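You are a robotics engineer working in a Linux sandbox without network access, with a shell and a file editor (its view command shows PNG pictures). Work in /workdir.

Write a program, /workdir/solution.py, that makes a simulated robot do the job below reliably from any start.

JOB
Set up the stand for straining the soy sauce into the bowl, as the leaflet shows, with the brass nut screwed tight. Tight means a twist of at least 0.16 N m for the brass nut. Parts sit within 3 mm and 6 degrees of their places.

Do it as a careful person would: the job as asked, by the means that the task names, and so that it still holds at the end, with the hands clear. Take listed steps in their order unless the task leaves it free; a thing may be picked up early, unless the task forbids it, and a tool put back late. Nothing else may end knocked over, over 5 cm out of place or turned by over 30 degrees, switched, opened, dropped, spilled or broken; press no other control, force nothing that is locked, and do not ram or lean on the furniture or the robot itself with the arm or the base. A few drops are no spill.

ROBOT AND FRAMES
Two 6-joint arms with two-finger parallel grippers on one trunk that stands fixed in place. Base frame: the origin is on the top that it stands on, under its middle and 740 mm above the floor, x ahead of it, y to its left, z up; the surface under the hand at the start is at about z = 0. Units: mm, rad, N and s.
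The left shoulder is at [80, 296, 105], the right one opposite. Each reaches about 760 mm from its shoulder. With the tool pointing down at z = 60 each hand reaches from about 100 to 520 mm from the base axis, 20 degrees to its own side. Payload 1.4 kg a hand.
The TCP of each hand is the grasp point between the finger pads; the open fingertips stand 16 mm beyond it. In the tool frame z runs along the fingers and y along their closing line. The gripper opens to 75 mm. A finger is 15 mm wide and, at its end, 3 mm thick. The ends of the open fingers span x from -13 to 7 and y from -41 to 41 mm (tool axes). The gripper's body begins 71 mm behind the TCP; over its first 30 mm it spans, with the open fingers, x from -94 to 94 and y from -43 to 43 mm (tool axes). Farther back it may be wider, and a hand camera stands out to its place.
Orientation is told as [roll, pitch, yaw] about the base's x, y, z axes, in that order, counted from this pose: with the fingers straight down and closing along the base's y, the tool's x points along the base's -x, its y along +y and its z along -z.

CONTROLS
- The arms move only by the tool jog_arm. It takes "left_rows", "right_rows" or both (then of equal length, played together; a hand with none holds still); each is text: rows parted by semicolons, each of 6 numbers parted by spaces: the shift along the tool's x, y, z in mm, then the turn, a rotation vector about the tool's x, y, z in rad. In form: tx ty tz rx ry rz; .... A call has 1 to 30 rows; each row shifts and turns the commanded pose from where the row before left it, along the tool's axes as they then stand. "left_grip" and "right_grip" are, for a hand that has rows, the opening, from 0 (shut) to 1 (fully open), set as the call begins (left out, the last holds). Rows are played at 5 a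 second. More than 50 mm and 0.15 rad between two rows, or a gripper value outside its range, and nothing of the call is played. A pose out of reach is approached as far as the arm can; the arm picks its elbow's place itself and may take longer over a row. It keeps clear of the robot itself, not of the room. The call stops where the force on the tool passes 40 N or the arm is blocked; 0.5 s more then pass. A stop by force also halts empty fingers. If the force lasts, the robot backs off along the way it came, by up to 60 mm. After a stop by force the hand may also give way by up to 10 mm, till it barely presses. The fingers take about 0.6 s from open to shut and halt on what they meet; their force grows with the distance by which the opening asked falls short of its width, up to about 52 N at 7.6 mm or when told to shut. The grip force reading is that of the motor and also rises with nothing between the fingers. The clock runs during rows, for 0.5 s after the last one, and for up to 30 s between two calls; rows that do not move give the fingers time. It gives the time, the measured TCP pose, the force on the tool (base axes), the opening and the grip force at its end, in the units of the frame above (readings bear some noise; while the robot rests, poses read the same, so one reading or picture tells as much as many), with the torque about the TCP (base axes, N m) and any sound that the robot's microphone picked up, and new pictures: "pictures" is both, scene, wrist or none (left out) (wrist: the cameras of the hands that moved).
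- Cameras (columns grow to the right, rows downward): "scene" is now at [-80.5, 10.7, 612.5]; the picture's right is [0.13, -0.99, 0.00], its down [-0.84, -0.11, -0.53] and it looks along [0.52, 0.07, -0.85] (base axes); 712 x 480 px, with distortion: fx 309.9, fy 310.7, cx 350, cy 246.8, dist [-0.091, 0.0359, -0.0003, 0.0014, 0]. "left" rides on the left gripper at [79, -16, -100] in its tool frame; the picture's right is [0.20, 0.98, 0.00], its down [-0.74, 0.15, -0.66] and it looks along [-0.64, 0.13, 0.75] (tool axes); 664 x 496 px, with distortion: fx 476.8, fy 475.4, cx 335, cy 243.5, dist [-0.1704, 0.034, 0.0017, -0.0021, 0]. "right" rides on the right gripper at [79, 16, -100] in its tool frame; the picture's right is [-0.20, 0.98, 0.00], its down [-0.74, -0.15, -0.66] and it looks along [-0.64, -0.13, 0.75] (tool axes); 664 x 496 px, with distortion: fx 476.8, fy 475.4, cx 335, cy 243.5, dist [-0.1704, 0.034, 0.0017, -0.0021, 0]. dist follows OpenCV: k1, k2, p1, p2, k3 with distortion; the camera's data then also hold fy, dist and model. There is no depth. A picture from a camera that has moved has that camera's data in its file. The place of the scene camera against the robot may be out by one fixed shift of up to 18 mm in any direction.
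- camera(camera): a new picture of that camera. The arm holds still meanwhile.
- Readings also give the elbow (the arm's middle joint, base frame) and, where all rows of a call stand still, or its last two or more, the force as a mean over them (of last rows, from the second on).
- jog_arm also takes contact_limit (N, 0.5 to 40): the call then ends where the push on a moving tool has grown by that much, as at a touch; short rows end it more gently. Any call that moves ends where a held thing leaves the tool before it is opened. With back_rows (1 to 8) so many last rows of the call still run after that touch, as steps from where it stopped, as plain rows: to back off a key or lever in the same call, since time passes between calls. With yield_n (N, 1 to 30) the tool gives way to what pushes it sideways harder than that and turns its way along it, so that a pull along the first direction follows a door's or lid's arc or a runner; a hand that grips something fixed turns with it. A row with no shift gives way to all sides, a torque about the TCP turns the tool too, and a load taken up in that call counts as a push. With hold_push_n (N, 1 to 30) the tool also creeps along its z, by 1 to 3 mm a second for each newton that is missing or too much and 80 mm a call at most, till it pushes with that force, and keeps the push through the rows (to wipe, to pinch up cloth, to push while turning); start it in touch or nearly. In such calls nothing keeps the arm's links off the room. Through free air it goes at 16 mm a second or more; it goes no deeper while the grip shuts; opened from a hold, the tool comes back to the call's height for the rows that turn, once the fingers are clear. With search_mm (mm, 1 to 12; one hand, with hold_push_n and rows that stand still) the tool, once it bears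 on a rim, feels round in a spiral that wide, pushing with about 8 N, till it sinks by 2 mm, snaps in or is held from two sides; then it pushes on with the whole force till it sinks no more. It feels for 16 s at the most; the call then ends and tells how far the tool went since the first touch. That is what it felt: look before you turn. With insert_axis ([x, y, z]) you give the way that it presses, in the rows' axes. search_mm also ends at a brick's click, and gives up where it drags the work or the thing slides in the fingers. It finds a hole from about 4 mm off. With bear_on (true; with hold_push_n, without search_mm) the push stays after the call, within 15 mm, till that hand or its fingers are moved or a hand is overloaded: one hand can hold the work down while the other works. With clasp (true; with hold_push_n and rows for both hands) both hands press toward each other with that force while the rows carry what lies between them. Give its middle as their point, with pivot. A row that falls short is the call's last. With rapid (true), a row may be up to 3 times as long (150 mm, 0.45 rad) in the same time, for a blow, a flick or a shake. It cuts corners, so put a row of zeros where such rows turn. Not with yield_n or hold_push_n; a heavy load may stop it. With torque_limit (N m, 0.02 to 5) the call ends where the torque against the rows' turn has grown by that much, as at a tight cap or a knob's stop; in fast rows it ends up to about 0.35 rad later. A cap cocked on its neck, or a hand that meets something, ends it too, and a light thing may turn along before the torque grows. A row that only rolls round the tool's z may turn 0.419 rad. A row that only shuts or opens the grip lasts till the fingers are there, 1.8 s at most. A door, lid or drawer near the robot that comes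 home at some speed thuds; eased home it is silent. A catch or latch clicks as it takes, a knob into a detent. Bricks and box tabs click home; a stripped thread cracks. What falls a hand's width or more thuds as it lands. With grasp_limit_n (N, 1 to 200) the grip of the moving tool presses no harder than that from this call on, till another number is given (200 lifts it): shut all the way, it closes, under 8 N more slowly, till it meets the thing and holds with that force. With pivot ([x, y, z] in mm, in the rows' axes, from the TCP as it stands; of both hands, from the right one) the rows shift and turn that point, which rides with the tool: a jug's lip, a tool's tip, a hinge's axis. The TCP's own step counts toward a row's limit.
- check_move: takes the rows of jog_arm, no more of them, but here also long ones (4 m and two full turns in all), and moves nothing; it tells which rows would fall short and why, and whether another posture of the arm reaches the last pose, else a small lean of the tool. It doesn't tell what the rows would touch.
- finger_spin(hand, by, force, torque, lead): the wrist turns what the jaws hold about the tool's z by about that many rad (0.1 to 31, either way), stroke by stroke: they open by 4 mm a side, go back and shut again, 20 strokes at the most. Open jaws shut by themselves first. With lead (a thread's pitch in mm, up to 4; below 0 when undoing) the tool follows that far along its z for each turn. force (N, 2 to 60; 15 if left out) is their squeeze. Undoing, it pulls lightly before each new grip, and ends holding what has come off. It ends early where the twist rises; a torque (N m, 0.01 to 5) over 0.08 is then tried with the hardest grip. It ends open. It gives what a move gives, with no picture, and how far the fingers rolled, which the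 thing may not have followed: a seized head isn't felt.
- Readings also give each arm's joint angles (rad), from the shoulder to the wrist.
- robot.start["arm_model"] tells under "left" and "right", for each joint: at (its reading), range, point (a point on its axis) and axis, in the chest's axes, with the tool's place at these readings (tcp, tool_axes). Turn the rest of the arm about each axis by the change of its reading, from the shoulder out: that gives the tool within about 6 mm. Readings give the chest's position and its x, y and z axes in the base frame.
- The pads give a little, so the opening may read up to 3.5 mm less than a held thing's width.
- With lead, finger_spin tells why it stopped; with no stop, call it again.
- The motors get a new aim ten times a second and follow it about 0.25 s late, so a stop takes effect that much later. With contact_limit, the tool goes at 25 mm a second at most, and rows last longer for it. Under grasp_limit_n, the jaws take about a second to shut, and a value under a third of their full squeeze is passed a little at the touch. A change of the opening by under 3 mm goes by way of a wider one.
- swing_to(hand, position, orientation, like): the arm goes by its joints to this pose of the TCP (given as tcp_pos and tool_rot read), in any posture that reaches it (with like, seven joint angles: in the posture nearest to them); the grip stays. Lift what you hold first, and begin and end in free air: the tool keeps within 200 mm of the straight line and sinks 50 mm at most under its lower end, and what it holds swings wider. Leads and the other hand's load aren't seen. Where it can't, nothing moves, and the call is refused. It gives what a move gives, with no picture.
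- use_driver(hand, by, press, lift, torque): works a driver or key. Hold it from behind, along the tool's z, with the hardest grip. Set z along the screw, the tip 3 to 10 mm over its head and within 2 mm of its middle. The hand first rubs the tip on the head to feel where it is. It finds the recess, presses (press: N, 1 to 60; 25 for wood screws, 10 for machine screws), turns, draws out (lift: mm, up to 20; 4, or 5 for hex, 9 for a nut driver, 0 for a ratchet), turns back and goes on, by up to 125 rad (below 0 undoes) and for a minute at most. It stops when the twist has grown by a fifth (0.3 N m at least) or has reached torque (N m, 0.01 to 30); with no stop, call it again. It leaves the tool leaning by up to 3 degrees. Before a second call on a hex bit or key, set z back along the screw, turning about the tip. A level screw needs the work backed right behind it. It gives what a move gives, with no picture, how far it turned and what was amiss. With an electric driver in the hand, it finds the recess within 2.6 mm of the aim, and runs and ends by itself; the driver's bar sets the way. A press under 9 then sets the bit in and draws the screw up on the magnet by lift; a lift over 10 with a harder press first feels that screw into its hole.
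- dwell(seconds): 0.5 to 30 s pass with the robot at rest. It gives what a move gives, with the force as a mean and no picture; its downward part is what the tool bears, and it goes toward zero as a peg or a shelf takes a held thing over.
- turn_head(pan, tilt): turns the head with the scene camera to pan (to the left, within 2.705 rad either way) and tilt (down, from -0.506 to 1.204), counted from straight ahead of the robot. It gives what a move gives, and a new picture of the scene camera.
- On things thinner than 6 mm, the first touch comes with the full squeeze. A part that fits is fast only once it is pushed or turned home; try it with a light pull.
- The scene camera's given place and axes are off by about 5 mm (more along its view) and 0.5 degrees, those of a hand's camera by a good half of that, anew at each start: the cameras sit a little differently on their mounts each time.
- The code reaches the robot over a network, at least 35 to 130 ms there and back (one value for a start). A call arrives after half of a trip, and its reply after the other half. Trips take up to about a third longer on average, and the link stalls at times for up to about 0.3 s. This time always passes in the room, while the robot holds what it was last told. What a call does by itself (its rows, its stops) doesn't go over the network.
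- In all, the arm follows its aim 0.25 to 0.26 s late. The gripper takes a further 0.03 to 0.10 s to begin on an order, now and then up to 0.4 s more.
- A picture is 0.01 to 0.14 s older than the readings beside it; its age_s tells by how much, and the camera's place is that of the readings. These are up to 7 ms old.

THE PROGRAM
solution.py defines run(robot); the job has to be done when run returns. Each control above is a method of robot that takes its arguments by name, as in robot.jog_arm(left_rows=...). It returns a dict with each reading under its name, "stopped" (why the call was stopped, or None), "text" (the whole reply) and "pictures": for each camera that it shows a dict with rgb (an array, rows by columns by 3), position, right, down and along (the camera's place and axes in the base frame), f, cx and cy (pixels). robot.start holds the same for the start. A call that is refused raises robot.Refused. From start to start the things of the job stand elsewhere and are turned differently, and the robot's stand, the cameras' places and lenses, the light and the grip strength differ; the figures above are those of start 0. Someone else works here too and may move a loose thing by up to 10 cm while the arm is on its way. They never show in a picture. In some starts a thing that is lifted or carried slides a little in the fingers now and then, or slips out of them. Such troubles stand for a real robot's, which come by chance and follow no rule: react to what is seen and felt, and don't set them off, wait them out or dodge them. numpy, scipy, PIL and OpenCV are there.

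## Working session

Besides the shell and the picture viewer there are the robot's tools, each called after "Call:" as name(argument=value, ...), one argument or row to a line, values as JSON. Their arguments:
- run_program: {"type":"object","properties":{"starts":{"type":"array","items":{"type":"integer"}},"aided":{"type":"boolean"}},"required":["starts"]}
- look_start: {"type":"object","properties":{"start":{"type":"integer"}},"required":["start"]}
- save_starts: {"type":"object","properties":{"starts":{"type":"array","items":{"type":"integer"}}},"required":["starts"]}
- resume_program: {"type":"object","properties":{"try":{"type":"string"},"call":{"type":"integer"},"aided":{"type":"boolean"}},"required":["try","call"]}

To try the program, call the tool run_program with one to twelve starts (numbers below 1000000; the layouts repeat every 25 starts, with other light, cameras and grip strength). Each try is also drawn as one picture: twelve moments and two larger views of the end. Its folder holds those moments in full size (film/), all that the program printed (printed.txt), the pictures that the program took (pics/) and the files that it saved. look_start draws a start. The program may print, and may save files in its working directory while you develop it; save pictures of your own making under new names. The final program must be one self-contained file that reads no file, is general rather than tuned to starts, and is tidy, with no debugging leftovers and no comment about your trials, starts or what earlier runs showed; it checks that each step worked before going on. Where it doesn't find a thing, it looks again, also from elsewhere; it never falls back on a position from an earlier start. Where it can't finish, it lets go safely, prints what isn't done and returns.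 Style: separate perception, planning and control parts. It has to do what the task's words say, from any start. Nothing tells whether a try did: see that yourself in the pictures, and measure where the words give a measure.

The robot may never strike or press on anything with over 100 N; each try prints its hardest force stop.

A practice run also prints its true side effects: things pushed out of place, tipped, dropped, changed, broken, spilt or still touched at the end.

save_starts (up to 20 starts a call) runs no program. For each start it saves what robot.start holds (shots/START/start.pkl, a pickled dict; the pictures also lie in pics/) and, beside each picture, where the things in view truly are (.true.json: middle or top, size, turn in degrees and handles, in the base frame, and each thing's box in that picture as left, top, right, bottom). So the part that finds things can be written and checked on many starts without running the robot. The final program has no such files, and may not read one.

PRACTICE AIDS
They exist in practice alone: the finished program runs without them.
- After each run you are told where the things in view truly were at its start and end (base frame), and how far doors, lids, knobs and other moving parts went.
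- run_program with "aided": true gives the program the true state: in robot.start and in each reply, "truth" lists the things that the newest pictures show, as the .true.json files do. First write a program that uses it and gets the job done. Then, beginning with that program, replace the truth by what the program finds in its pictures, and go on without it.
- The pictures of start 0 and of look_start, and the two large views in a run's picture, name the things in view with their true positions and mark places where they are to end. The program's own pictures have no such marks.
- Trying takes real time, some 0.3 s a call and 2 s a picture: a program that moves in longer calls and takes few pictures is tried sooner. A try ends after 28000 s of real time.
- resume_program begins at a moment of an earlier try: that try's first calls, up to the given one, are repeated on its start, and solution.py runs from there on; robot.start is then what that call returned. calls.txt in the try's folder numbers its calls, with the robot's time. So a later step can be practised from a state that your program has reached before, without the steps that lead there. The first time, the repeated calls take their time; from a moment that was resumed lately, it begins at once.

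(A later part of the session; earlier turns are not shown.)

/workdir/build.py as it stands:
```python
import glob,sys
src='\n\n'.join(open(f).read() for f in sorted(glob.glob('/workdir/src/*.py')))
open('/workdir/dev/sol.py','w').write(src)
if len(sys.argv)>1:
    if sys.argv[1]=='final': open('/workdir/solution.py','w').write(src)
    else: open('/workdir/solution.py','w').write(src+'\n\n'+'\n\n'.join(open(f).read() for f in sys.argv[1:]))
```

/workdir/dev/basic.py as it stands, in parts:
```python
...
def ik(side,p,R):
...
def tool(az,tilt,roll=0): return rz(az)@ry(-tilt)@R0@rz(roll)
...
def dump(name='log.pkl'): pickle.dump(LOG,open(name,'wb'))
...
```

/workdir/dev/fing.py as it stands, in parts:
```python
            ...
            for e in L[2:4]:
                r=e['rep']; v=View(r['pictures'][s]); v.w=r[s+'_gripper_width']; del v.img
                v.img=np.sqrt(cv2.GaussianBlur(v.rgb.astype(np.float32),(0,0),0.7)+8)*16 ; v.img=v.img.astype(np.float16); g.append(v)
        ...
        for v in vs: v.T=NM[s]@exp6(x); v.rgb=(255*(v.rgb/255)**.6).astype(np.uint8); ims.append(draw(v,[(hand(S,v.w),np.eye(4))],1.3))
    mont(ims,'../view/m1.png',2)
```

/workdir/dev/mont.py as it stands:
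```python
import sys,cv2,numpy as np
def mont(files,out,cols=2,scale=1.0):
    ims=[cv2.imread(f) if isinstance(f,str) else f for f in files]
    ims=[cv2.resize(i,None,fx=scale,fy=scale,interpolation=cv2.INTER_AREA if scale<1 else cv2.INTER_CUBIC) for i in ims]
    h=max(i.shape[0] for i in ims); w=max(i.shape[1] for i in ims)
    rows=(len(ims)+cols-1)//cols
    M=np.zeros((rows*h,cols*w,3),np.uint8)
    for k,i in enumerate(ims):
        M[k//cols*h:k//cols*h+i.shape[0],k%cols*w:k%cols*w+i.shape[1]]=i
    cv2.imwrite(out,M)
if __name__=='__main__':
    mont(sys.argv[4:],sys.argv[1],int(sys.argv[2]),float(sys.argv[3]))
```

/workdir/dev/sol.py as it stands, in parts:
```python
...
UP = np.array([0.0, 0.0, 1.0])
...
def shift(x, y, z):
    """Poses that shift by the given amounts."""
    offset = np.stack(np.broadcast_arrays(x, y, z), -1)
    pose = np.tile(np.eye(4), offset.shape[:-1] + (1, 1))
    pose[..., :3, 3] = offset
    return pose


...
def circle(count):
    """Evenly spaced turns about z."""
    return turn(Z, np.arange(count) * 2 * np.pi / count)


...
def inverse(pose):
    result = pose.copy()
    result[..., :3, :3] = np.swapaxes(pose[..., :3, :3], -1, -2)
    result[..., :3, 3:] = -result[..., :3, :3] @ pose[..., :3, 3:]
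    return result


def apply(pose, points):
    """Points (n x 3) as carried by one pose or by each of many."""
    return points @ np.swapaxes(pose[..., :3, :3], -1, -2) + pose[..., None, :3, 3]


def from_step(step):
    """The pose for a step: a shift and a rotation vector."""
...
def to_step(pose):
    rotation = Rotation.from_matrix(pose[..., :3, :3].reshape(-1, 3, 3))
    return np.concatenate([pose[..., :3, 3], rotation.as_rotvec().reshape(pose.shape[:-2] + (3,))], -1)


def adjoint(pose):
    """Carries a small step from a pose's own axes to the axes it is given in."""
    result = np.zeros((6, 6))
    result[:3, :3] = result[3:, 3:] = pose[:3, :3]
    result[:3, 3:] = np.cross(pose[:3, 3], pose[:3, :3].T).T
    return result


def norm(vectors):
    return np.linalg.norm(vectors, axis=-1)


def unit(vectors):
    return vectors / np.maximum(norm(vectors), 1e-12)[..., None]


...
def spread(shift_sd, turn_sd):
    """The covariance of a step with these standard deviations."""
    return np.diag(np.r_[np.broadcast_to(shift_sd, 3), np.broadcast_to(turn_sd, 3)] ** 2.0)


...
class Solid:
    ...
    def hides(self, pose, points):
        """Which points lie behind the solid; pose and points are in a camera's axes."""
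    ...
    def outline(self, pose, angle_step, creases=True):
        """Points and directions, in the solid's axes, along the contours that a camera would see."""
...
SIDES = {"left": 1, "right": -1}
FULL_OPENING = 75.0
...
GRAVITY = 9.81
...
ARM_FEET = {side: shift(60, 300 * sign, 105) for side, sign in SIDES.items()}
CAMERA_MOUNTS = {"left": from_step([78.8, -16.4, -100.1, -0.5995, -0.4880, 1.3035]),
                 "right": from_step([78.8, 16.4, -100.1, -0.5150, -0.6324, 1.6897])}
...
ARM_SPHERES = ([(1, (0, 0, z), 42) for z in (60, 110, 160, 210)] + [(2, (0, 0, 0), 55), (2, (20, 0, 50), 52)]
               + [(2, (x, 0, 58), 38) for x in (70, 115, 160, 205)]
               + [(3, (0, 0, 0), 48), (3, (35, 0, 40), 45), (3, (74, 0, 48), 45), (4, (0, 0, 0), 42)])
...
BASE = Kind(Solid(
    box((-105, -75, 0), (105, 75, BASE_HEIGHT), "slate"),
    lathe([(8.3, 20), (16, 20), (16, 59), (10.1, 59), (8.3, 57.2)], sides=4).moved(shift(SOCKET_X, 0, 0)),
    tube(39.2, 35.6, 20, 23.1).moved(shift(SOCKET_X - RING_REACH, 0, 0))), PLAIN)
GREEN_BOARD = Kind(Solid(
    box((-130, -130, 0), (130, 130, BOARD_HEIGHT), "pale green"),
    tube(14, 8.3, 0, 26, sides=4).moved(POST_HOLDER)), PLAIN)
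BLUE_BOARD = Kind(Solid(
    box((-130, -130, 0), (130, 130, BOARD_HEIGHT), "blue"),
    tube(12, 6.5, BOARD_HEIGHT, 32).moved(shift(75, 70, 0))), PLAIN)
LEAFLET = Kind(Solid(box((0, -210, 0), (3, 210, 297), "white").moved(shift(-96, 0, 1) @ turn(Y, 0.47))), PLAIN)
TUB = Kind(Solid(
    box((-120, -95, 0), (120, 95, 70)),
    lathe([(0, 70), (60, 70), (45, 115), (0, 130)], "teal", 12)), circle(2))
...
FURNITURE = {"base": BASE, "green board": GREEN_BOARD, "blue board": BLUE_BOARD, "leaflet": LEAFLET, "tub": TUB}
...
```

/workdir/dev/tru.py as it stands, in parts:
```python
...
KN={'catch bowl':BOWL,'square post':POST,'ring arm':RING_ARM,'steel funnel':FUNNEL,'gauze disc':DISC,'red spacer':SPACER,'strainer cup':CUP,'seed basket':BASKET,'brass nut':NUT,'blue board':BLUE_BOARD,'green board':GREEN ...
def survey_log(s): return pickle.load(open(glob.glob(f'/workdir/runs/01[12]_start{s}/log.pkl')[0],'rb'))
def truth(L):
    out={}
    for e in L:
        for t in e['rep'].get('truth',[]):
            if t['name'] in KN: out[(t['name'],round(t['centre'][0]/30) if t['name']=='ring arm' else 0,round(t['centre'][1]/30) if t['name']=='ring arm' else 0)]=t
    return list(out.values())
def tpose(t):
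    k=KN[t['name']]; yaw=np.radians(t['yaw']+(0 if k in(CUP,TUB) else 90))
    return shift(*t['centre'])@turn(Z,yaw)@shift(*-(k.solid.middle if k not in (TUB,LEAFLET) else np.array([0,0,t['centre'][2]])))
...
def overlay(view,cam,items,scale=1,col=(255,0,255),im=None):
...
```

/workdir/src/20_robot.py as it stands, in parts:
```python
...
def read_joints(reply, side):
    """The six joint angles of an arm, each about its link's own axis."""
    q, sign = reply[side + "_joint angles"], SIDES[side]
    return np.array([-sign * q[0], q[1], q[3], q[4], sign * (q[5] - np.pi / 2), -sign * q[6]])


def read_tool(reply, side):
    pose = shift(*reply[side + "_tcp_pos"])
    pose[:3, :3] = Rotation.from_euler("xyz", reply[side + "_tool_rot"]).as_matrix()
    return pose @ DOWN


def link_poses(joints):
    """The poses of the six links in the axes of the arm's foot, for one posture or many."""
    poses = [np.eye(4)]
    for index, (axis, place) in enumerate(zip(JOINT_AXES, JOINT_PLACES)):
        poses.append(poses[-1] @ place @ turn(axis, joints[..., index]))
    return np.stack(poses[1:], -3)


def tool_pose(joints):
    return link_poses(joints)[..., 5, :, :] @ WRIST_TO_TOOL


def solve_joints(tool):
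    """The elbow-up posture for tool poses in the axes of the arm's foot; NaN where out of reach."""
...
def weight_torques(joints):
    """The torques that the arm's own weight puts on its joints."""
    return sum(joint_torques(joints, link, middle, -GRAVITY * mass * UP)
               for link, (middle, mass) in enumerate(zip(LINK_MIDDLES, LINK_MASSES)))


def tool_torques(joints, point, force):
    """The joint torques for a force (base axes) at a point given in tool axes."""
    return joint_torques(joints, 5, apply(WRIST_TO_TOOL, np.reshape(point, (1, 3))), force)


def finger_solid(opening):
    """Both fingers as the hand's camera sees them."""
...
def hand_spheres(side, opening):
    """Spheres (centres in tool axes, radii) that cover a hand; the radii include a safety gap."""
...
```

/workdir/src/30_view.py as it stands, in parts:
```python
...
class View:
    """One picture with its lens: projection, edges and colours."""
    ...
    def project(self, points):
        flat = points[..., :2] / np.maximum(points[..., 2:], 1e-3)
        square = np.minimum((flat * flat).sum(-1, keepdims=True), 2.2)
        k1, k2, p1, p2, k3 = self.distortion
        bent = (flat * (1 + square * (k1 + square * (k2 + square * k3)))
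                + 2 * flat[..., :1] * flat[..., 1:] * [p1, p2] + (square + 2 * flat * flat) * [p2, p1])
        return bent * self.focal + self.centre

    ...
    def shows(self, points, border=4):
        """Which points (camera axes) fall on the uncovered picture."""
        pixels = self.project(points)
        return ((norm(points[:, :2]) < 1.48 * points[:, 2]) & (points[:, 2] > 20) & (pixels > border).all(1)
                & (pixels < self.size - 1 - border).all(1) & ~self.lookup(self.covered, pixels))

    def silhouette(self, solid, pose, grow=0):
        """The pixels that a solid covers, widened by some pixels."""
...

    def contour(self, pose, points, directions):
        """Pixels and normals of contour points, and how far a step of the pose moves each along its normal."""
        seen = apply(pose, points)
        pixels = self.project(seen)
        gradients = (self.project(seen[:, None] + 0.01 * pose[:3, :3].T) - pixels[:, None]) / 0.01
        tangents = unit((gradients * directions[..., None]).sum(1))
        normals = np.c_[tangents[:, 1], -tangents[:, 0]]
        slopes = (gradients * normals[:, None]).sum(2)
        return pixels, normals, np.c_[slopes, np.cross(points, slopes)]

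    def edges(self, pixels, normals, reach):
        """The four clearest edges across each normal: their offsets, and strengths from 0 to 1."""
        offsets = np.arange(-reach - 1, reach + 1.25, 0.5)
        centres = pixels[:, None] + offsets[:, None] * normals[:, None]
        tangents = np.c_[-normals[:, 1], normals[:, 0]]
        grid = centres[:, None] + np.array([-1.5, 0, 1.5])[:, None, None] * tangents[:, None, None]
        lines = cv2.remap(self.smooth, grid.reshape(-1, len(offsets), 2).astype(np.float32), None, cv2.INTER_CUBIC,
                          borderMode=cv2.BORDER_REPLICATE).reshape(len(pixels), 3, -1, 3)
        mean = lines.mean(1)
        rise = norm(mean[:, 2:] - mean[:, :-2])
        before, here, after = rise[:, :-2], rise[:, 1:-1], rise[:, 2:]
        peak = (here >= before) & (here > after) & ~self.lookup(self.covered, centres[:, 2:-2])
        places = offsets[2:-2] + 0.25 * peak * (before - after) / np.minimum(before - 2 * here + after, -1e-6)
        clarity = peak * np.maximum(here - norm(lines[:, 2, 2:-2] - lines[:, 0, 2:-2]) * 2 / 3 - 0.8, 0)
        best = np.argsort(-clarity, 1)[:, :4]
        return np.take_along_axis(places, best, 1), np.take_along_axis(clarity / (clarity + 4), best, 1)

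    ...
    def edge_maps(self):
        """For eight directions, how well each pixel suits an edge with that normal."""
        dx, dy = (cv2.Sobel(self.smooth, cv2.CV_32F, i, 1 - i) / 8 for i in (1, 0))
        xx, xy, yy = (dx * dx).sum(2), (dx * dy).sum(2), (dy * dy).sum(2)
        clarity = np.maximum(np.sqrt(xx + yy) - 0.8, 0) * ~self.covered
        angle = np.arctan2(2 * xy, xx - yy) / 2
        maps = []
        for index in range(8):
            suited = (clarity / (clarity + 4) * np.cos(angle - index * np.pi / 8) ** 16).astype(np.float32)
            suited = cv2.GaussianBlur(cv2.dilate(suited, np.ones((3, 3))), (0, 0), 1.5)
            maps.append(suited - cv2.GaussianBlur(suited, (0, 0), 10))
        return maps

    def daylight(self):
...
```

```bash
cd /workdir; python3 - <<'E'
import re
s=open('src/30_view.py').read()
old=s[s.index('    def contour(self'):s.index('    def edges(self')]
new='''    def contour(self, pose, points, directions):
        """Pixels and normals of contour points, and how a step of the pose moves each pixel."""
        seen = apply(pose, points)
        pixels = self.project(seen)
        gradients = (self.project(seen[:, None] + 0.01 * pose[:3, :3].T) - pixels[:, None]) / 0.01
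        tangents = unit((gradients * directions[..., None]).sum(1))
        gradients = np.swapaxes(gradients, 1, 2)
        motion = np.concatenate([gradients, np.cross(points[:, None], gradients)], 2)
        return pixels, np.c_[tangents[:, 1], -tangents[:, 0]], motion

'''
s=s.replace(old,new)
s=s.replace("        return maps\n","        return np.stack(maps, -1)\n")
open('src/30_view.py','w').write(s)
E
cat > src/32_fit.py <<'E'
# =============================================================================
# Perception: fitting outlines to a picture
# =============================================================================

def visible_outline(view, solid, pose, others, spacing):
    """The contour points of a solid that neither it nor any other (solid, pose) hides."""
    points, directions = solid.outline(pose, spacing / view.focal[0])
    seen = apply(pose, points)
    keep = view.shows(seen)
    for blocker, place in [(solid, pose), *others]:
        keep[keep] = ~blocker.hides(place, seen[keep])
    return points[keep], directions[keep]


def direction_bins(normals):
    return np.round(np.arctan2(normals[:, 1], normals[:, 0]) * 8 / np.pi).astype(int) % 8


class Fit:
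    """Moves some solids, within a joint Gaussian prior, till their outlines lie on a picture's edges.

    Poses are in the camera's axes.  The result is `step` (six numbers a solid, in its own axes),
    the `information` that the picture holds on it, and each solid's `support`.
    """

    def __init__(self, view, solids, poses, prior, others=()):
        self.view, self.solids, self.start, self.prior, self.others = view, solids, poses, prior, list(others)
        self.step = np.zeros(len(prior))
        self.information = np.zeros_like(prior)
        self.support = np.zeros(len(solids))
        self.trace()

    @property
    def poses(self):
        return self.start @ from_step(self.step.reshape(-1, 6))

    def trace(self):
        """Pick the contour points that can be seen from the present poses."""
        placed = list(zip(self.solids, self.poses))
        self.outlines = []
        for index, (solid, pose) in enumerate(placed):
            size = solid.radius * self.view.focal[0] / norm(apply(pose, solid.middle[None])[0])
            rest = placed[:index] + placed[index + 1:] + self.others
            self.outlines.append(visible_outline(self.view, solid, pose, rest, np.clip(size / 12, 2.5, 8)))
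        self.counts = np.array([len(points) for points, _ in self.outlines])
        self.owners = np.repeat(np.arange(len(placed)), self.counts)

    def contours(self):
        parts = [self.view.contour(pose, *outline) for pose, outline in zip(self.poses, self.outlines)]
        pixels, normals, own_motion = (np.concatenate(column) for column in zip(*parts))
        motion = np.zeros((len(pixels), 2, len(self.solids), 6))
        motion[np.arange(len(pixels)), :, self.owners] = own_motion
        return pixels, normals, motion.reshape(len(pixels), 2, -1)

    def search(self):
        """Likely steps, found by random trials that close in on the best ones."""
        pixels, normals, motion = (array[::1 + len(self.owners) // 260] for array in self.contours())
        values, vectors = np.linalg.eigh(self.prior)
        root = vectors * np.sqrt(np.maximum(values, 0))
        _, sizes, modes = np.linalg.svd((motion @ root).reshape(-1, len(root)), full_matrices=False)
        sizes = sizes[:10] / np.sqrt(len(pixels))
        basis = root @ modes[:10].T
        if sizes[0] < 1.5:
            return [self.step]
        moves = np.moveaxis(motion @ basis, (0, 1, 2), (2, 0, 1)).astype(np.float32)
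        maps, bins, (width, height) = self.view.edge_maps.ravel(), direction_bins(normals), self.view.size

        def scores(trials):
            trials = trials.astype(np.float32)
            columns = np.clip(trials @ moves[0] + np.float32(pixels[:, 0] + 0.5), 0, width - 1).astype(np.int32)
            rows = np.clip(trials @ moves[1] + np.float32(pixels[:, 1] + 0.5), 0, height - 1).astype(np.int32)
            return maps[(rows * width + columns) * 8 + bins].sum(1) - 0.25 * (trials ** 2).sum(1)

        random = np.random.default_rng(0)
        batches = int(np.clip(np.prod(1 + sizes[:3]) / 100, 1, 10))
        trials = random.normal(size=(batches, 2000, len(sizes))) * 1.2
        marks = np.concatenate([scores(batch) for batch in trials])
        leaders = np.vstack([np.zeros(len(sizes)), trials.reshape(-1, len(sizes))[np.argsort(-marks)[:23]]])
        for reach in (4, 3, 2.5, 2, 1.5, 1):
            jitter = random.normal(size=(len(leaders), 100, len(sizes))) * np.minimum(reach / sizes / 2, 0.8)
            jitter[:, 0] = 0
            trials = leaders[:, None] + jitter
            marks = scores(trials.reshape(-1, len(sizes))).reshape(len(leaders), -1)
            leaders = trials[np.arange(len(leaders)), marks.argmax(1)]
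        chosen = []
        for leader in leaders[np.argsort(-marks.max(1))[:8]]:
            if len(chosen) < 3 and all(norm((leader - other) * sizes) > 3 for other in chosen):
                chosen.append(leader)
        return [basis @ leader for leader in chosen]

    def settle(self, widths):
        """Soft matching of contour points to nearby edges, with a shrinking capture width (pixels)."""
        if len(self.owners) < 8:
            return -np.inf
        stiffness = np.linalg.inv(self.prior)
        for width in widths:
            pixels, normals, motion = self.contours()
            slopes = (motion * normals[..., None]).sum(1)
            offsets, strengths = self.view.edges(pixels, normals, int(2.5 * width + 2))
            change = np.zeros_like(self.step)
            for _ in range(3):
                likeness = strengths * np.exp(-0.5 * ((offsets - (slopes @ change)[:, None]) / width) ** 2)
                shares = likeness / (likeness.sum(1, keepdims=True) + 0.15)
                self.information = slopes.T @ (slopes * shares.sum(1)[:, None]) / (1.5 * width) ** 2
                pull = slopes.T @ (shares * offsets).sum(1) / (1.5 * width) ** 2
                change = np.linalg.solve(self.information + stiffness, pull - stiffness @ self.step)
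            self.step = self.step + change
        hits = np.minimum(2 * likeness.max(1), 1)
        self.support = np.bincount(self.owners, hits, len(self.solids)) / np.maximum(self.counts, 1)
        return hits.sum() - 0.5 * self.step @ stiffness @ self.step

    def solve(self):
        if len(self.owners) < 8:
            return self
        starts = self.search()
        if len(starts) > 1:
            results = []
            for self.step in starts:
                results.append((self.settle((2.0, 1.3, 0.9)), self.step))
            starts = [max(results, key=lambda result: result[0])[1]]
        self.step = starts[0]
        self.trace()
        self.settle((2.0, 1.4, 1.0))
        self.trace()
        self.settle((0.8, 0.6))
        return self
E
cat > src/34_belief.py <<'E'
# =============================================================================
# Perception: what is believed about the arms, the cameras and the things
# =============================================================================

class Filter:
    """An extended Kalman filter whose state grows by blocks of six numbers."""

    def __init__(self):
        self.mean, self.covariance = np.zeros(0), np.zeros((0, 0))

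    def add(self, covariance, mean=0.0):
        block = slice(len(self.mean), len(self.mean) + 6)
        self.mean, self.covariance = np.pad(self.mean, (0, 6)), np.pad(self.covariance, (0, 6))
        self.fade(block, 0.0, covariance)
        self.mean[block] = mean
        return block

    def fade(self, block, kept, covariance):
        """Keep a share of what is known about a block, and fill up with fresh uncertainty."""
        self.mean[block] *= kept
        self.covariance[block] *= kept
        self.covariance[:, block] *= kept
        self.covariance[block, block] += (1 - kept ** 2) * covariance

    def linearise(self, poses_of):
        """Some poses at the present mean, and the slopes of their steps over the state."""
        size = len(self.mean)
        poses = poses_of(self.mean + 1e-5 * np.eye(size + 1, size, -1))
        return poses[0], to_step(inverse(poses[0]) @ poses[1:]).reshape(size, -1).T / 1e-5

    def absorb(self, poses_of, noise, fit):
        """Take in a fit that began from this filter's prediction."""
        before = self.mean
        for _ in range(3):
            poses, slopes = self.linearise(poses_of)
            prior = slopes @ self.covariance @ slopes.T + noise
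            predicted = to_step(inverse(fit.start) @ poses).ravel() + slopes @ (before - self.mean)
            blend = np.linalg.inv(np.eye(len(prior)) + fit.information @ prior)
            pull = np.linalg.solve(fit.prior, fit.step) + fit.information @ (fit.step - predicted)
            self.mean = before + self.covariance @ slopes.T @ blend @ pull
        gain = self.covariance @ slopes.T
        self.covariance = self.covariance - gain @ blend @ fit.information @ gain.T
        self.covariance = (self.covariance + self.covariance.T) / 2


class Arm:
    """Where an arm and its camera truly are, given what its motors read."""
    STRAY = spread(0.6, 0.002)

    def __init__(self, belief, side):
        self.belief, self.side = belief, side
        self.foot = belief.add(spread(7, 0.004))
        self.offsets = belief.add(spread(0.015, 0.04))
        self.backlash = belief.add(spread((0.002, 0.001, 0.001), 0.002), (0.003, 0.001, 0.001, 0.001, 0.002, 0.002))
        self.flex = belief.add(spread(0.002, 0.006), (0, 0.001, 0.001, 0.005, 0.003, 0.003))
        self.mount = belief.add(spread((1.5, 1.5, 3), 0.004))
        self.stray = belief.add(self.STRAY)
        self.joints, self.lag, self.opening = np.zeros(6), np.zeros(6), FULL_OPENING
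        self.load = None

    def note(self, joints, lag, opening):
        """Take in new readings; lag tells from -1 to 1 on which side of its command each joint rests."""
        self.belief.fade(self.stray, np.exp(-abs(joints - self.joints).max() / 0.3), self.STRAY)
        self.joints, self.lag, self.opening = joints, lag, opening

    def load_torques(self, joints):
        if self.load is None:
            return np.zeros_like(joints)
        balance = apply(self.load.anchor, np.array([self.load.kind.balance]))
        return tool_torques(joints, balance, -GRAVITY * self.load.kind.mass * UP)

    def bends(self, state, joints, lag):
        """The true joint angles less the read ones."""
        torques = weight_torques(joints) + self.load_torques(joints)
        return state[..., self.offsets] + state[..., self.backlash] * lag + state[..., self.flex] * torques

    def base(self, state=None):
        state = self.belief.mean if state is None else state
        return ARM_FEET[self.side] @ from_step(state[..., self.foot])

    def pose(self, state=None):
        """The true pose of the tool."""
        state = self.belief.mean if state is None else state
        joints = self.joints + self.bends(state, self.joints, self.lag)
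        return self.base(state) @ tool_pose(joints) @ from_step(state[..., self.stray])

    def lens(self, state=None):
        """The camera's pose in tool axes."""
        state = self.belief.mean if state is None else state
        return CAMERA_MOUNTS[self.side] @ from_step(state[..., self.mount])

    def camera(self, state=None):
        return self.pose(state) @ self.lens(state)

    def joints_for(self, tools, lag=0.0):
        """The readings at which the tool would truly have these poses."""
        joints = solve_joints(inverse(self.base()) @ tools)
        return joints - self.bends(self.belief.mean, joints, lag)

    def links_at(self, joints):
        """The true poses of the links at these readings."""
        return self.base() @ link_poses(joints + self.bends(self.belief.mean, joints, 0.0))

    def spheres(self):
        """Centres and radii of spheres round the whole arm as it stands."""
        links = self.links_at(self.joints)
        centres, radii = hand_spheres(self.side, round(self.opening))
        arm = [apply(links[link], np.array([centre], float))[0] for link, centre, _ in ARM_SPHERES]
        return np.vstack([arm, apply(self.pose(), centres)]), np.r_[[r for _, _, r in ARM_SPHERES], radii]


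class Head:
    """Where the scene camera truly is, given where it is told to be."""
    STRAY = spread(0.3, 0.002)

    def __init__(self, belief):
        self.belief, self.told = belief, np.eye(4)
        self.foot = belief.add(spread(8, 0.002))
        self.mount = belief.add(spread((3, 3, 5), 0.008))
        self.stray = belief.add(self.STRAY)

    def note(self, told):
        self.belief.fade(self.stray, np.exp(-norm(to_step(inverse(self.told) @ told)[3:]) / 0.1), self.STRAY)
        self.told = told

    def camera(self, state=None):
        state = self.belief.mean if state is None else state
        return from_step(state[..., self.foot]) @ self.told @ from_step(state[..., self.mount] + state[..., self.stray])


class Body:
    """A thing on the table, in a hand, or seated on another thing."""

    def __init__(self, belief, kind):
        self.belief, self.kind, self.solid = belief, kind, kind.solid
        self.block = belief.add(np.eye(6))
        self.carrier, self.anchor = None, np.eye(4)
        self.trusted = False

    def put(self, carrier, pose, covariance):
        """Forget what was known: the thing is near this pose in its carrier's axes (None: the table's)."""
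        self.carrier, self.anchor = carrier, pose
        self.belief.fade(self.block, 0.0, covariance)

    def relative(self, state=None):
        state = self.belief.mean if state is None else state
        return self.anchor @ from_step(state[..., self.block])

    def pose(self, state=None):
        return self.relative(state) if self.carrier is None else self.carrier.pose(state) @ self.relative(state)
E
cat > src/36_world.py <<'E'
class World:
    """All that is believed, and the ways in which pictures change it."""

    def __init__(self):
        self.belief = Filter()
        self.arms = {side: Arm(self.belief, side) for side in SIDES}
        self.head = Head(self.belief)
        self.bodies = []
        self.white = {}

    def add(self, kind):
        self.bodies.append(Body(self.belief, kind))
        return self.bodies[-1]

    def view(self, name, picture):
        """A picture with the robot's own parts masked out."""
        view = View(picture)
        view.source = self.arms.get(name, self.head)
        if view.source is self.head:
            self.head.note(view.told_pose)
        seen = inverse(view.source.camera())
        mask = np.zeros(view.covered.shape, np.uint8)
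        for arm in self.arms.values():
            centres, radii = arm.spheres()
            own = arm is view.source
            fingers = inverse(arm.lens()) if own else seen @ arm.pose()
            mask[view.silhouette(finger_solid(arm.opening), fingers, 3)] = 1
            if own:
                mask[view.project(apply(fingers, np.array([(7.0, 0, -62)])))[0, 1].astype(int) - 25:] = 1
                continue
            for centre, radius in zip(apply(seen, centres[radii > 5]), radii[radii > 5]):
                if centre[2] > radius and norm(centre[:2]) < 1.6 * centre[2]:
                    pixel = view.project(centre).astype(int).tolist()
                    cv2.circle(mask, pixel, int(radius / centre[2] * view.focal[0]) + 2, 1, -1)
        view.covered = mask > 0
        return view

    def placed(self, view, skip=()):
        """Solids and their poses in a camera's axes, for all things but some."""
        seen = inverse(view.source.camera())
        return [(body.solid, seen @ body.pose()) for body in self.bodies if body not in skip]

    def in_view(self, view, body):
        points = apply(inverse(view.source.camera()) @ body.pose(), body.solid.cloud)
        return view.shows(points).sum() >= 5

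    def register(self, view, bodies, needed=0.45):
        """Fit things to a picture and learn from those that it bears out.  Returns each one's support."""
        bodies = [body for body in bodies if self.in_view(view, body)]
        verdict = {}
        while bodies:
            def poses_of(state):
                return inverse(view.source.camera(state))[..., None, :, :] @ np.stack([b.pose(state) for b in bodies], -3)

            poses, slopes = self.belief.linearise(poses_of)
            noise = np.zeros((len(slopes),) * 2)
            for index, (body, pose) in enumerate(zip(bodies, poses)):
                noise[6 * index:6 * index + 6, 6 * index:6 * index + 6] = fit_noise(view, body.solid, pose)
            prior = slopes @ self.belief.covariance @ slopes.T + noise
            fit = Fit(view, [body.solid for body in bodies], poses, prior, self.placed(view, bodies)).solve()
            verdict.update({body: support for body, support, count in zip(bodies, fit.support, fit.counts) if count >= 25})
            good = (fit.support >= needed) & (fit.counts >= 10)
            if good.all():
                self.belief.absorb(poses_of, noise, fit)
                break
            bodies = list(itertools.compress(bodies, good))
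        return verdict


def fit_noise(view, solid, pose):
    """What a fitted pose is off by however many edges bear it out: blur and the model's own errors."""
    middle = apply(pose, solid.middle[None])[0]
    across = 0.08 + 0.12 * norm(middle) / view.focal[0]
    ray = pose[:3, :3].T @ unit(middle)
    noise = spread(across, across / solid.radius)
    noise[:3, :3] += np.outer(ray, ray) * (across * norm(middle) / solid.radius) ** 2
    about = adjoint(shift(*solid.middle))
    return about @ noise @ about.T
E
python3 build.py; cat > dev/t_kin.py <<'E'
from tru import *
import basic as B
L=pickle.load(open('/workdir/runs/008_start0/log.pkl','rb'))
print(len(L),L[0].keys(),[list(e['rep'].get('pictures',{})) for e in L[:12]])
for e in L[5:60:9]:
    r=e['rep']
    for s in SIDES:
        q=read_joints(r,s); T=read_tool(r,s)
        print(s,to_step(inverse(T)@ARM_FEET[s]@tool_pose(q))*[1,1,1,1e3,1e3,1e3],(solve_joints(inverse(ARM_FEET[s])@T)-q)*1e3, abs(solve_joints(tool_pose(q))-q).max())
print([ (t['name'],t['centre'],t['yaw']) for t in truth(survey_log(0))])
E
cd dev; python3 t_kin.py
```

```text
102 dict_keys(['side', 'cmd', 'rep']) [[], [], [], [], [], ['scene'], ['scene'], ['scene'], ['scene'], ['scene'], ['left'], ['left']]
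left [ 0.05   0.09  -0.16  -1.978 -0.528 -0.177] [ 1.644  0.901 -0.7    0.348 -3.434  0.933] 2.220446049250313e-16
right [ 0.12   0.221  0.396 -0.664  1.41   0.211] [-0.699 -1.39   0.374 -0.389 -0.052 -0.532] 2.220446049250313e-16
left [-0.142 -0.059 -0.144  1.12   0.25   1.306] [ 0.719 -0.694  0.936 -2.048 -0.27   0.283] 2.220446049250313e-16
right [ 0.171 -0.047 -0.111 -0.165  0.407  0.378] [ 0.668  0.396 -0.26  -0.538 -0.773 -0.095] 2.220446049250313e-16
left [-0.483  0.379 -0.002 -1.09   0.051 -0.013] [-1.816  0.207 -0.741 -0.93   0.755 -1.878] 4.440892098500626e-16
right [-0.097  0.142  0.336 -0.188 -0.593  0.415] [-0.668 -0.213 -0.946  1.751  0.422 -0.694] 2.220446049250313e-16
left [-0.207  0.076  0.153 -0.964 -0.42  -0.803] [ 0.012 -0.855  1.136 -0.223 -1.061  0.809] 8.881784197001252e-16
right [-0.181 -0.215 -0.394  1.492 -1.606 -0.243] [-0.374  1.339 -0.271  0.522  1.846  0.101] 2.220446049250313e-16
left [ 0.201 -0.039  0.156  0.018  0.221  0.415] [ 0.72  -0.049 -0.536  0.6    0.187  0.302] 2.220446049250313e-16
right [ 0.229 -0.014  0.253  0.396  0.409  0.204] [-0.312  0.158 -1.393  0.82   0.674 -0.341] 2.220446049250313e-16
left [ 0.056 -0.02   0.244  1.524 -0.867 -0.044] [-0.588 -1.474  0.086 -0.365  0.523 -0.796] 2.7755575615628914e-16
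right [ 0.558 -0.105  0.258  0.395  2.409 -0.775] [ 0.05  -0.531 -0.644 -1.237  0.327  0.772] 2.220446049250313e-16
left [ 0.114  0.139 -0.203  0.907 -0.589  0.136] [-2.051  1.292 -1.203  0.519  2.783 -0.958] 4.440892098500626e-16
right [-0.466 -0.309 -0.336  0.994  0.098 -0.373] [-0.822 -1.584  4.186 -1.918  0.854 -0.291] 7.771561172376096e-16
[('catch bowl', [133.0, -111.0, 21.0], -105.0), ('square post', [450.0, 235.0, 113.0], -90.0), ('ring arm', [359.0, 466.0, 29.0], 22.0), ('steel funnel', [465.0, -66.0, 47.0], 143.0), ('gauze disc', [451.0, -296.0, 24.0], 18.0), ('red spacer', [496.0, 170.0, 10.0], -70.0), ('ring arm', [363.0, 315.0, 30.0], -90.0), ('strainer cup', [280.0, -116.0, 30.0], 90.0), ('seed basket', [240.0, -355.0, 17.0], -18.0), ('brass nut', [240.0, 325.0, 17.0], 39.0), ('blue board', [365.0, -180.0, 16.0], -90.0), ('green board', [365.0, 320.0, 17.0], -90.0), ('washing tub', [445.0, -440.0, 35.0], 0.0), ('slate base', [360.0, 70.0, 30.0], -90.0), ('straining stand leaflet', [620.0, -120.0, 133.0], -90.0)]
```

```bash
cd /workdir/dev; cat > t_ekf.py <<'E'
from tru import *
import basic as B, sys
L=pickle.load(open('/workdir/runs/008_start0/log.pkl','rb'))
W=World(); rng=np.random.default_rng(1)
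NM={}
for t in truth(survey_log(0)):
    k=KN[t['name']]; b=W.add(k); b.name=t['name']; b.true=tpose(t)
    sd=spread((8,8,.3),(.002,.002,.03)) if k in FURNITURE.values() else spread((3,3,3),(.06,.06,.1))
    if k in (LEAFLET,): sd=spread((8,8,2),(.01,.02,.03))
    b.put(None,b.true@from_step(np.sqrt(np.diag(sd))*rng.normal(size=6)*.7),sd); b.trusted=k in (BASE,GREEN_BOARD,BLUE_BOARD,LEAFLET)
cmd={}; ims=[]; n=0
for i,e in enumerate(L):
    r=e['rep']; cmd[e['side']]=B.ik(e['side'],*e['cmd'])
    for s in SIDES:
        q=read_joints(r,s); W.arms[s].note(q,np.clip((q-cmd.get(s,q))/.012,-1,1),r[s+'_gripper_width'])
    for name,p in r.get('pictures',{}).items():
        t0=time.time(); v=W.view(name,p); c0=v.source.camera(); t1=time.time()
        res=W.register(v,[b for b in W.bodies if b.trusted]); c1=v.source.camera(); t2=time.time()
        out=' '.join(f'{b.name.split()[-1][:4]}:{s:.2f}' for b,s in res.items())+' |'
        if name!='scene':
            for b in W.bodies:
                if not b.trusted and b.kind is not TUB:
                    for b,s in W.register(v,[b],.55).items():
                        out+=f' {b.name.split()[-1][:4]}:{s:.2f}'; b.trusted=s>.55
        print(i,name,to_step(inverse(c0)@c1)*[1,1,1,1e3,1e3,1e3],f'{t1-t0:.2f} {t2-t1:.2f}',out)
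        im=overlay(v,v.source.camera(),[(b.solid,b.pose()) for b in W.bodies]); im[v.covered]=im[v.covered]//2+np.uint8([60,0,0]); ims.append(im)
for b in W.bodies: print(b.name,to_step(b.pose()@shift(*b.solid.middle))[:3]-to_step(b.true@shift(*b.solid.middle))[:3],to_step(inverse(b.true)@b.pose())[3:])
for s,a in W.arms.items(): print(s,*[W.belief.mean[getattr(a,k)]*([1,1,1,1e3,1e3,1e3] if k in('foot','mount') else 1e3) for k in('foot','offsets','backlash','flex','mount')],sep='\n  ')
pickle.dump(ims,open('/tmp/ims.pkl','wb'))
mont([ims[k] for k in (1,5,8,14,20,34,38,44,50)],'../view/m1.png',3,.8)
E
python3 t_ekf.py
```

```text
Traceback (most recent call last):
  File "/workdir/dev/t_ekf.py", line 13, in <module>
    r=e['rep']; cmd[e['side']]=B.ik(e['side'],*e['cmd'])
                                               ~^^^^^^^
KeyError: 'cmd'
```

```bash
cd /workdir/dev; sed -i "s/r=e\['rep'\]; cmd\[e\['side'\]\]=B.ik(e\['side'\],\*e\['cmd'\])/r=e['rep']\n    if 'cmd' in e: cmd[e['side']]=B.ik(e['side'],*e['cmd'])/" t_ekf.py; python3 t_ekf.py
```

```text
5 scene [ 2.794 -3.312  5.562  2.846 -2.893 -0.236] 0.12 1.01 boar:0.88 boar:0.76 base:0.87 leaf:0.98 |
6 scene [ 1.006 -1.399 -0.009  0.69  -1.609 -0.851] 0.04 0.15 boar:0.90 boar:0.84 base:0.85 leaf:0.98 |
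7 scene [ 1.075 -0.005 -0.067  0.363  0.041 -1.345] 0.04 0.19 boar:0.91 boar:0.82 base:0.84 leaf:0.99 |
8 scene [ 0.515  0.498 -0.477  0.782 -1.91  -1.287] 0.05 0.20 boar:0.91 boar:0.72 base:0.86 leaf:1.00 |
9 scene [ 0.995 -0.271  0.035 -1.018 -0.08  -2.094] 0.04 0.15 boar:0.91 boar:0.83 base:0.86 leaf:1.00 |
10 left [  1.235   1.596  -5.586 -46.858 -83.03   17.519] 0.05 0.92 boar:0.76 base:0.78 leaf:0.93 | funn:0.65 spac:0.78 arm:0.89
11 left [-1.777  3.259  5.573 -1.004 -7.911 -2.062] 0.04 1.06 funn:0.57 boar:0.86 boar:0.67 base:0.87 leaf:0.91 | disc:0.22 cup:0.68
12 left [-3.423  1.33  -1.374  1.567 -0.124 -8.534] 0.04 0.78 spac:0.82 arm:0.82 boar:0.56 base:0.72 leaf:0.99 | post:0.78
13 left [-2.343  0.303 -0.519  0.04   2.369  2.855] 0.05 0.81 funn:0.65 boar:0.67 base:0.79 leaf:0.59 | disc:0.69
14 left [ 0.235 -1.336  0.671 -2.983  3.917 -0.32 ] 0.04 0.72 boar:0.91 base:0.86 |
16 left [-0.751 -0.311 -0.937  4.102 -1.923  4.462] 0.04 1.14 funn:0.77 boar:0.65 boar:0.71 base:0.80 leaf:1.00 |
17 left [-0.229 -0.441  0.298 -1.371 -0.271 -0.629] 0.04 1.20 funn:0.67 disc:0.62 cup:0.52 boar:0.85 base:0.86 leaf:0.99 |
18 left [-0.634  0.679 -0.673  1.534 -4.335 -1.079] 0.06 1.11 boar:0.49 base:0.84 |
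19 left [-0.46  -0.957 -0.438  2.588  2.402  0.924] 0.06 1.14 post:0.84 funn:0.74 spac:0.72 arm:0.87 boar:0.91 boar:0.56 base:0.72 leaf:1.00 | arm:0.76
21 left [ 0.033  0.204  1.155  0.7   -1.141  1.192] 0.05 0.89 post:0.83 funn:0.66 base:0.72 leaf:0.84 |
22 left [ 0.094  0.663 -0.069 -0.478 -1.782 -1.099] 0.07 0.87 post:0.78 arm:0.88 arm:0.86 boar:0.98 |
23 left [ 0.455  0.424 -0.318  0.007 -2.231 -0.568] 0.04 0.26 post:0.66 spac:0.74 arm:0.82 boar:0.94 |
25 left [-0.079  1.667 -0.569  0.348  3.53   2.379] 0.04 0.39 post:0.70 funn:0.58 spac:0.83 arm:0.75 boar:0.73 boar:0.83 base:0.76 leaf:0.63 |
27 left [-1.25  -0.382 -0.797  0.63   1.425  1.755] 0.05 0.63 post:0.77 funn:0.60 disc:0.75 boar:0.78 boar:0.75 base:0.91 leaf:0.80 |
28 left [-0.386 -0.521 -0.122  0.481  0.18   0.93 ] 0.06 0.52 post:0.74 funn:0.67 arm:0.78 cup:0.71 boar:0.79 base:0.75 leaf:0.82 | bask:0.76
30 left [ 1.07  -0.279  0.131 -1.543 -0.971 -0.889] 0.06 1.23 post:0.86 arm:0.74 boar:0.81 base:0.75 |
31 left [ 0.373 -1.046  0.956 -5.347 -0.898 -2.785] 0.05 0.87 post:0.79 spac:0.90 arm:0.88 boar:0.88 base:0.57 |
33 left [-0.432 -0.876 -1.357  2.093  0.68   0.005] 0.05 0.48 post:0.80 funn:0.73 disc:0.73 spac:0.78 arm:0.82 boar:0.77 base:0.73 leaf:0.81 |
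35 left [ 0.243 -0.084  0.657 -1.071 -3.931  1.784] 0.06 0.78 arm:0.71 arm:0.77 boar:0.99 |
37 left [ 0.218 -0.544 -0.277  1.736  0.115 -0.042] 0.04 0.78 post:0.71 disc:0.74 arm:0.74 boar:0.82 base:0.70 |
39 left [-0.317  0.228  0.636  1.309  0.988 -0.445] 0.05 0.93 arm:0.71 arm:0.82 boar:0.93 |
40 left [-0.004 -0.038  1.12   0.103  3.563  1.887] 0.05 0.77 arm:0.78 arm:0.82 boar:0.86 | nut:0.80
41 left [ 0.017  0.066  0.246 -1.226  0.828 -0.609] 0.05 0.88 arm:0.68 arm:0.86 nut:0.75 boar:0.89 |
42 left [-0.147  0.365  0.667  0.726 -0.058  1.548] 0.05 0.34 post:0.84 arm:0.70 spac:0.85 arm:0.83 nut:0.67 boar:0.88 base:0.67 |
44 left [ 0.742 -0.567  0.252  0.687 -1.056  1.725] 0.05 0.74 post:0.72 arm:0.76 funn:0.65 disc:0.72 arm:0.81 nut:0.79 boar:0.77 boar:0.85 base:0.77 | bowl:0.89
45 left [-0.104  0.053 -0.363  3.119 -1.961  2.104] 0.03 0.39 post:0.74 arm:0.80 arm:0.86 nut:0.90 boar:0.82 base:0.72 |
46 left [0.402 1.202 0.127 1.22  1.425 0.746] 0.04 0.61 arm:0.81 nut:0.62 boar:0.66 |
47 left [0.507 0.378 0.336 1.264 2.428 3.797] 0.04 0.59 arm:0.85 arm:0.84 nut:0.87 boar:0.86 |
48 left [-0.154 -0.597 -0.175  0.38  -0.376  3.242] 0.03 0.54 arm:0.87 nut:0.60 boar:1.00 |
50 left [-0.183  0.553 -0.373  1.271  1.813 -0.592] 0.03 0.30 arm:0.87 arm:0.81 nut:0.87 boar:0.89 base:0.78 |
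54 right [-3.52   9.013 -7.841 65.246  0.115 -9.232] 0.03 1.13 spac:0.90 boar:0.93 boar:0.62 base:0.84 |
56 right [ 2.953  0.435 -3.396  2.746  8.077  2.269] 0.03 0.66 funn:0.58 spac:0.89 boar:0.69 base:0.70 leaf:0.99 |
57 right [-0.789  0.064  0.587 -3.508  2.522  6.452] 0.03 1.03 spac:0.86 boar:0.74 base:0.62 leaf:0.97 |
59 right [ 1.094 -0.213  1.424 -3.304 -2.927 -1.765] 0.05 0.81 post:0.78 spac:0.81 arm:0.89 boar:0.47 base:0.78 |
61 right [-0.458 -0.108 -0.192 -1.187  3.811  1.258] 0.04 0.89 funn:0.73 spac:0.88 boar:0.73 boar:0.60 base:0.63 leaf:0.97 |
63 right [ 1.885  3.264 -5.015  5.152 -0.367  5.849] 0.04 0.65 funn:0.83 cup:0.46 boar:0.81 base:0.63 |
65 right [-1.035  0.284 -0.126  0.448 -0.357 -2.648] 0.04 0.59 funn:0.60 boar:0.57 leaf:0.98 |
67 right [ 0.631 -0.118  0.623 -2.363 -0.114  1.479] 0.03 0.75 funn:0.72 boar:0.90 boar:0.60 base:0.81 leaf:0.98 |
68 right [-0.461  0.557  0.05  -1.712 -0.801  2.931] 0.04 0.79 funn:0.69 boar:0.86 base:0.76 leaf:1.00 |
70 right [-0.083 -1.732 -0.888 -0.25   0.036 -0.39 ] 0.04 0.98 funn:0.68 boar:0.84 base:0.68 leaf:0.99 |
72 right [ 0.042  0.623  0.524  6.411 -1.118 -4.086] 0.04 0.69 disc:0.84 boar:0.96 leaf:0.99 |
73 right [-0.493 -0.328 -0.322  2.669  2.479 -2.839] 0.03 0.55 disc:0.71 boar:0.97 leaf:0.97 |
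75 right [-0.088 -0.966 -0.001 -1.584 -0.238  2.974] 0.03 0.56 disc:0.86 boar:0.96 leaf:1.00 |
77 right [ 0.476  0.484 -0.322  1.27  -3.437 -0.992] 0.04 0.59 disc:0.97 boar:0.95 leaf:1.00 |
79 right [ 0.278  1.799  1.094  0.476 -3.808  1.318] 0.03 0.57 bowl:0.52 cup:0.67 boar:0.85 base:0.69 |
81 right [-0.36  -0.285  1.604  4.08   3.377  4.45 ] 0.03 0.60 cup:0.65 boar:0.98 base:0.84 |
83 right [ 0.444  0.099 -0.775  2.416  3.241  1.437] 0.03 0.84 bowl:0.40 cup:0.59 bask:1.00 boar:0.99 |
84 right [ 0.261  0.439  0.667 -0.791 -1.256  3.601] 0.04 0.74 disc:0.74 cup:0.57 bask:0.88 boar:0.72 leaf:1.00 |
85 right [-0.217 -0.161 -0.261  4.852 -3.695 -1.648] 0.03 0.93 funn:0.64 disc:0.77 cup:0.59 boar:0.86 base:0.53 leaf:1.00 |
87 right [-0.138 -0.405  0.719  0.524  0.523 -1.166] 0.03 0.49 bask:0.94 boar:0.96 |
89 right [ 0.778  0.558  0.198  0.126 -0.512  0.144] 0.03 0.53 disc:0.84 bask:0.83 boar:0.95 |
91 right [ 0.397  0.393 -0.229  0.987 -4.011  0.412] 0.03 0.54 bowl:0.53 cup:0.71 boar:0.68 |
93 right [ 0.093  0.287  0.532 -1.293 -0.358 -0.619] 0.04 0.62 bowl:0.38 cup:0.66 boar:0.64 |
95 right [-0.33   1.004 -0.037  1.419 -0.225  1.753] 0.04 0.51 bowl:0.54 cup:0.61 boar:0.96 |
99 scene [ 0.49  -0.978 -0.633 -0.894 -0.552  1.04 ] 0.03 0.62 bowl:0.68 arm:0.71 disc:0.44 arm:0.78 cup:0.62 boar:0.97 boar:0.84 base:0.85 leaf:0.95 |
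99 left [-0.147 -0.13   0.351 -0.54  -2.957 -1.412] 0.05 0.17 leaf:1.00 |
100 scene [ 0.125 -0.409 -0.271 -0.392 -0.101  0.069] 0.05 0.81 bowl:0.69 arm:0.72 disc:0.47 spac:0.50 arm:0.76 cup:0.62 boar:0.94 boar:0.80 base:0.86 leaf:0.95 |
100 left [ 0.22  -0.193 -0.017 -0.484  1.806  1.727] 0.03 0.15 bowl:0.53 cup:0.62 |
101 scene [ 0.006 -0.271 -0.073 -0.346 -0.015  0.056] 0.03 0.44 bowl:0.69 arm:0.71 disc:0.44 arm:0.75 cup:0.60 boar:0.97 boar:0.87 base:0.87 leaf:0.95 |
101 left [ 0.472 -0.429  0.686 -0.112  0.537 -0.993] 0.03 0.12 bask:0.79 |
catch bowl [0.919 0.662 0.566] [-0.007  0.004 -0.037]
square post [1.938 0.372 0.845] [ 0.001  0.002 -0.006]
ring arm [2.514 1.598 0.63 ] [0.004 0.091 0.004]
steel funnel [ 1.257 -0.187  0.834] [-0.013  0.002  0.054]
gauze disc [ 0.8   -0.924  0.261] [-0.001  0.002 -0.024]
red spacer [2.104 0.642 0.264] [ 0.001 -0.008  0.005]
ring arm [1.428 0.818 0.762] [ 0.001  0.005 -0.002]
strainer cup [ 0.904 -0.266  0.988] [ 0.004 -0.017 -0.001]
seed basket [ 0.442 -1.328  1.079] [ 0.004  0.016 -0.033]
brass nut [1.549 1.093 0.274] [ 0.002 -0.004 -0.041]
blue board [ 0.885 -0.277 -0.025] [-0.001 -0.    -0.002]
green board [ 2.02   0.782 -0.087] [ 0.     0.002 -0.002]
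washing tub [-4.573  4.132  0.053] [ 0.001 -0.    -0.031]
slate base [ 1.523  0.236 -0.289] [-0.001  0.003 -0.001]
straining stand leaflet [ 6.901 -0.234  1.695] [-0.002  0.049 -0.004]
left
  [-12.317  -1.827   1.786   2.69   -3.037   0.015]
  [  1.681  -2.222  -9.401 -60.633  -1.93   45.199]
  [4.478 0.662 0.707 0.663 3.075 2.801]
  [0.    0.619 1.625 6.237 5.746 2.233]
  [-2.054  1.243 -1.212 -0.355 -0.394  2.513]
right
  [  1.741   2.727  -0.049  -0.926 -20.174   0.795]
  [ 10.301   6.68    7.127  -6.457 -46.257   3.716]
  [5.024 1.136 0.271 0.825 3.003 3.071]
  [0.    0.892 0.236 8.668 6.291 4.03 ]
  [ 0.723 -0.051  0.464  0.02   2.798  1.638]
```

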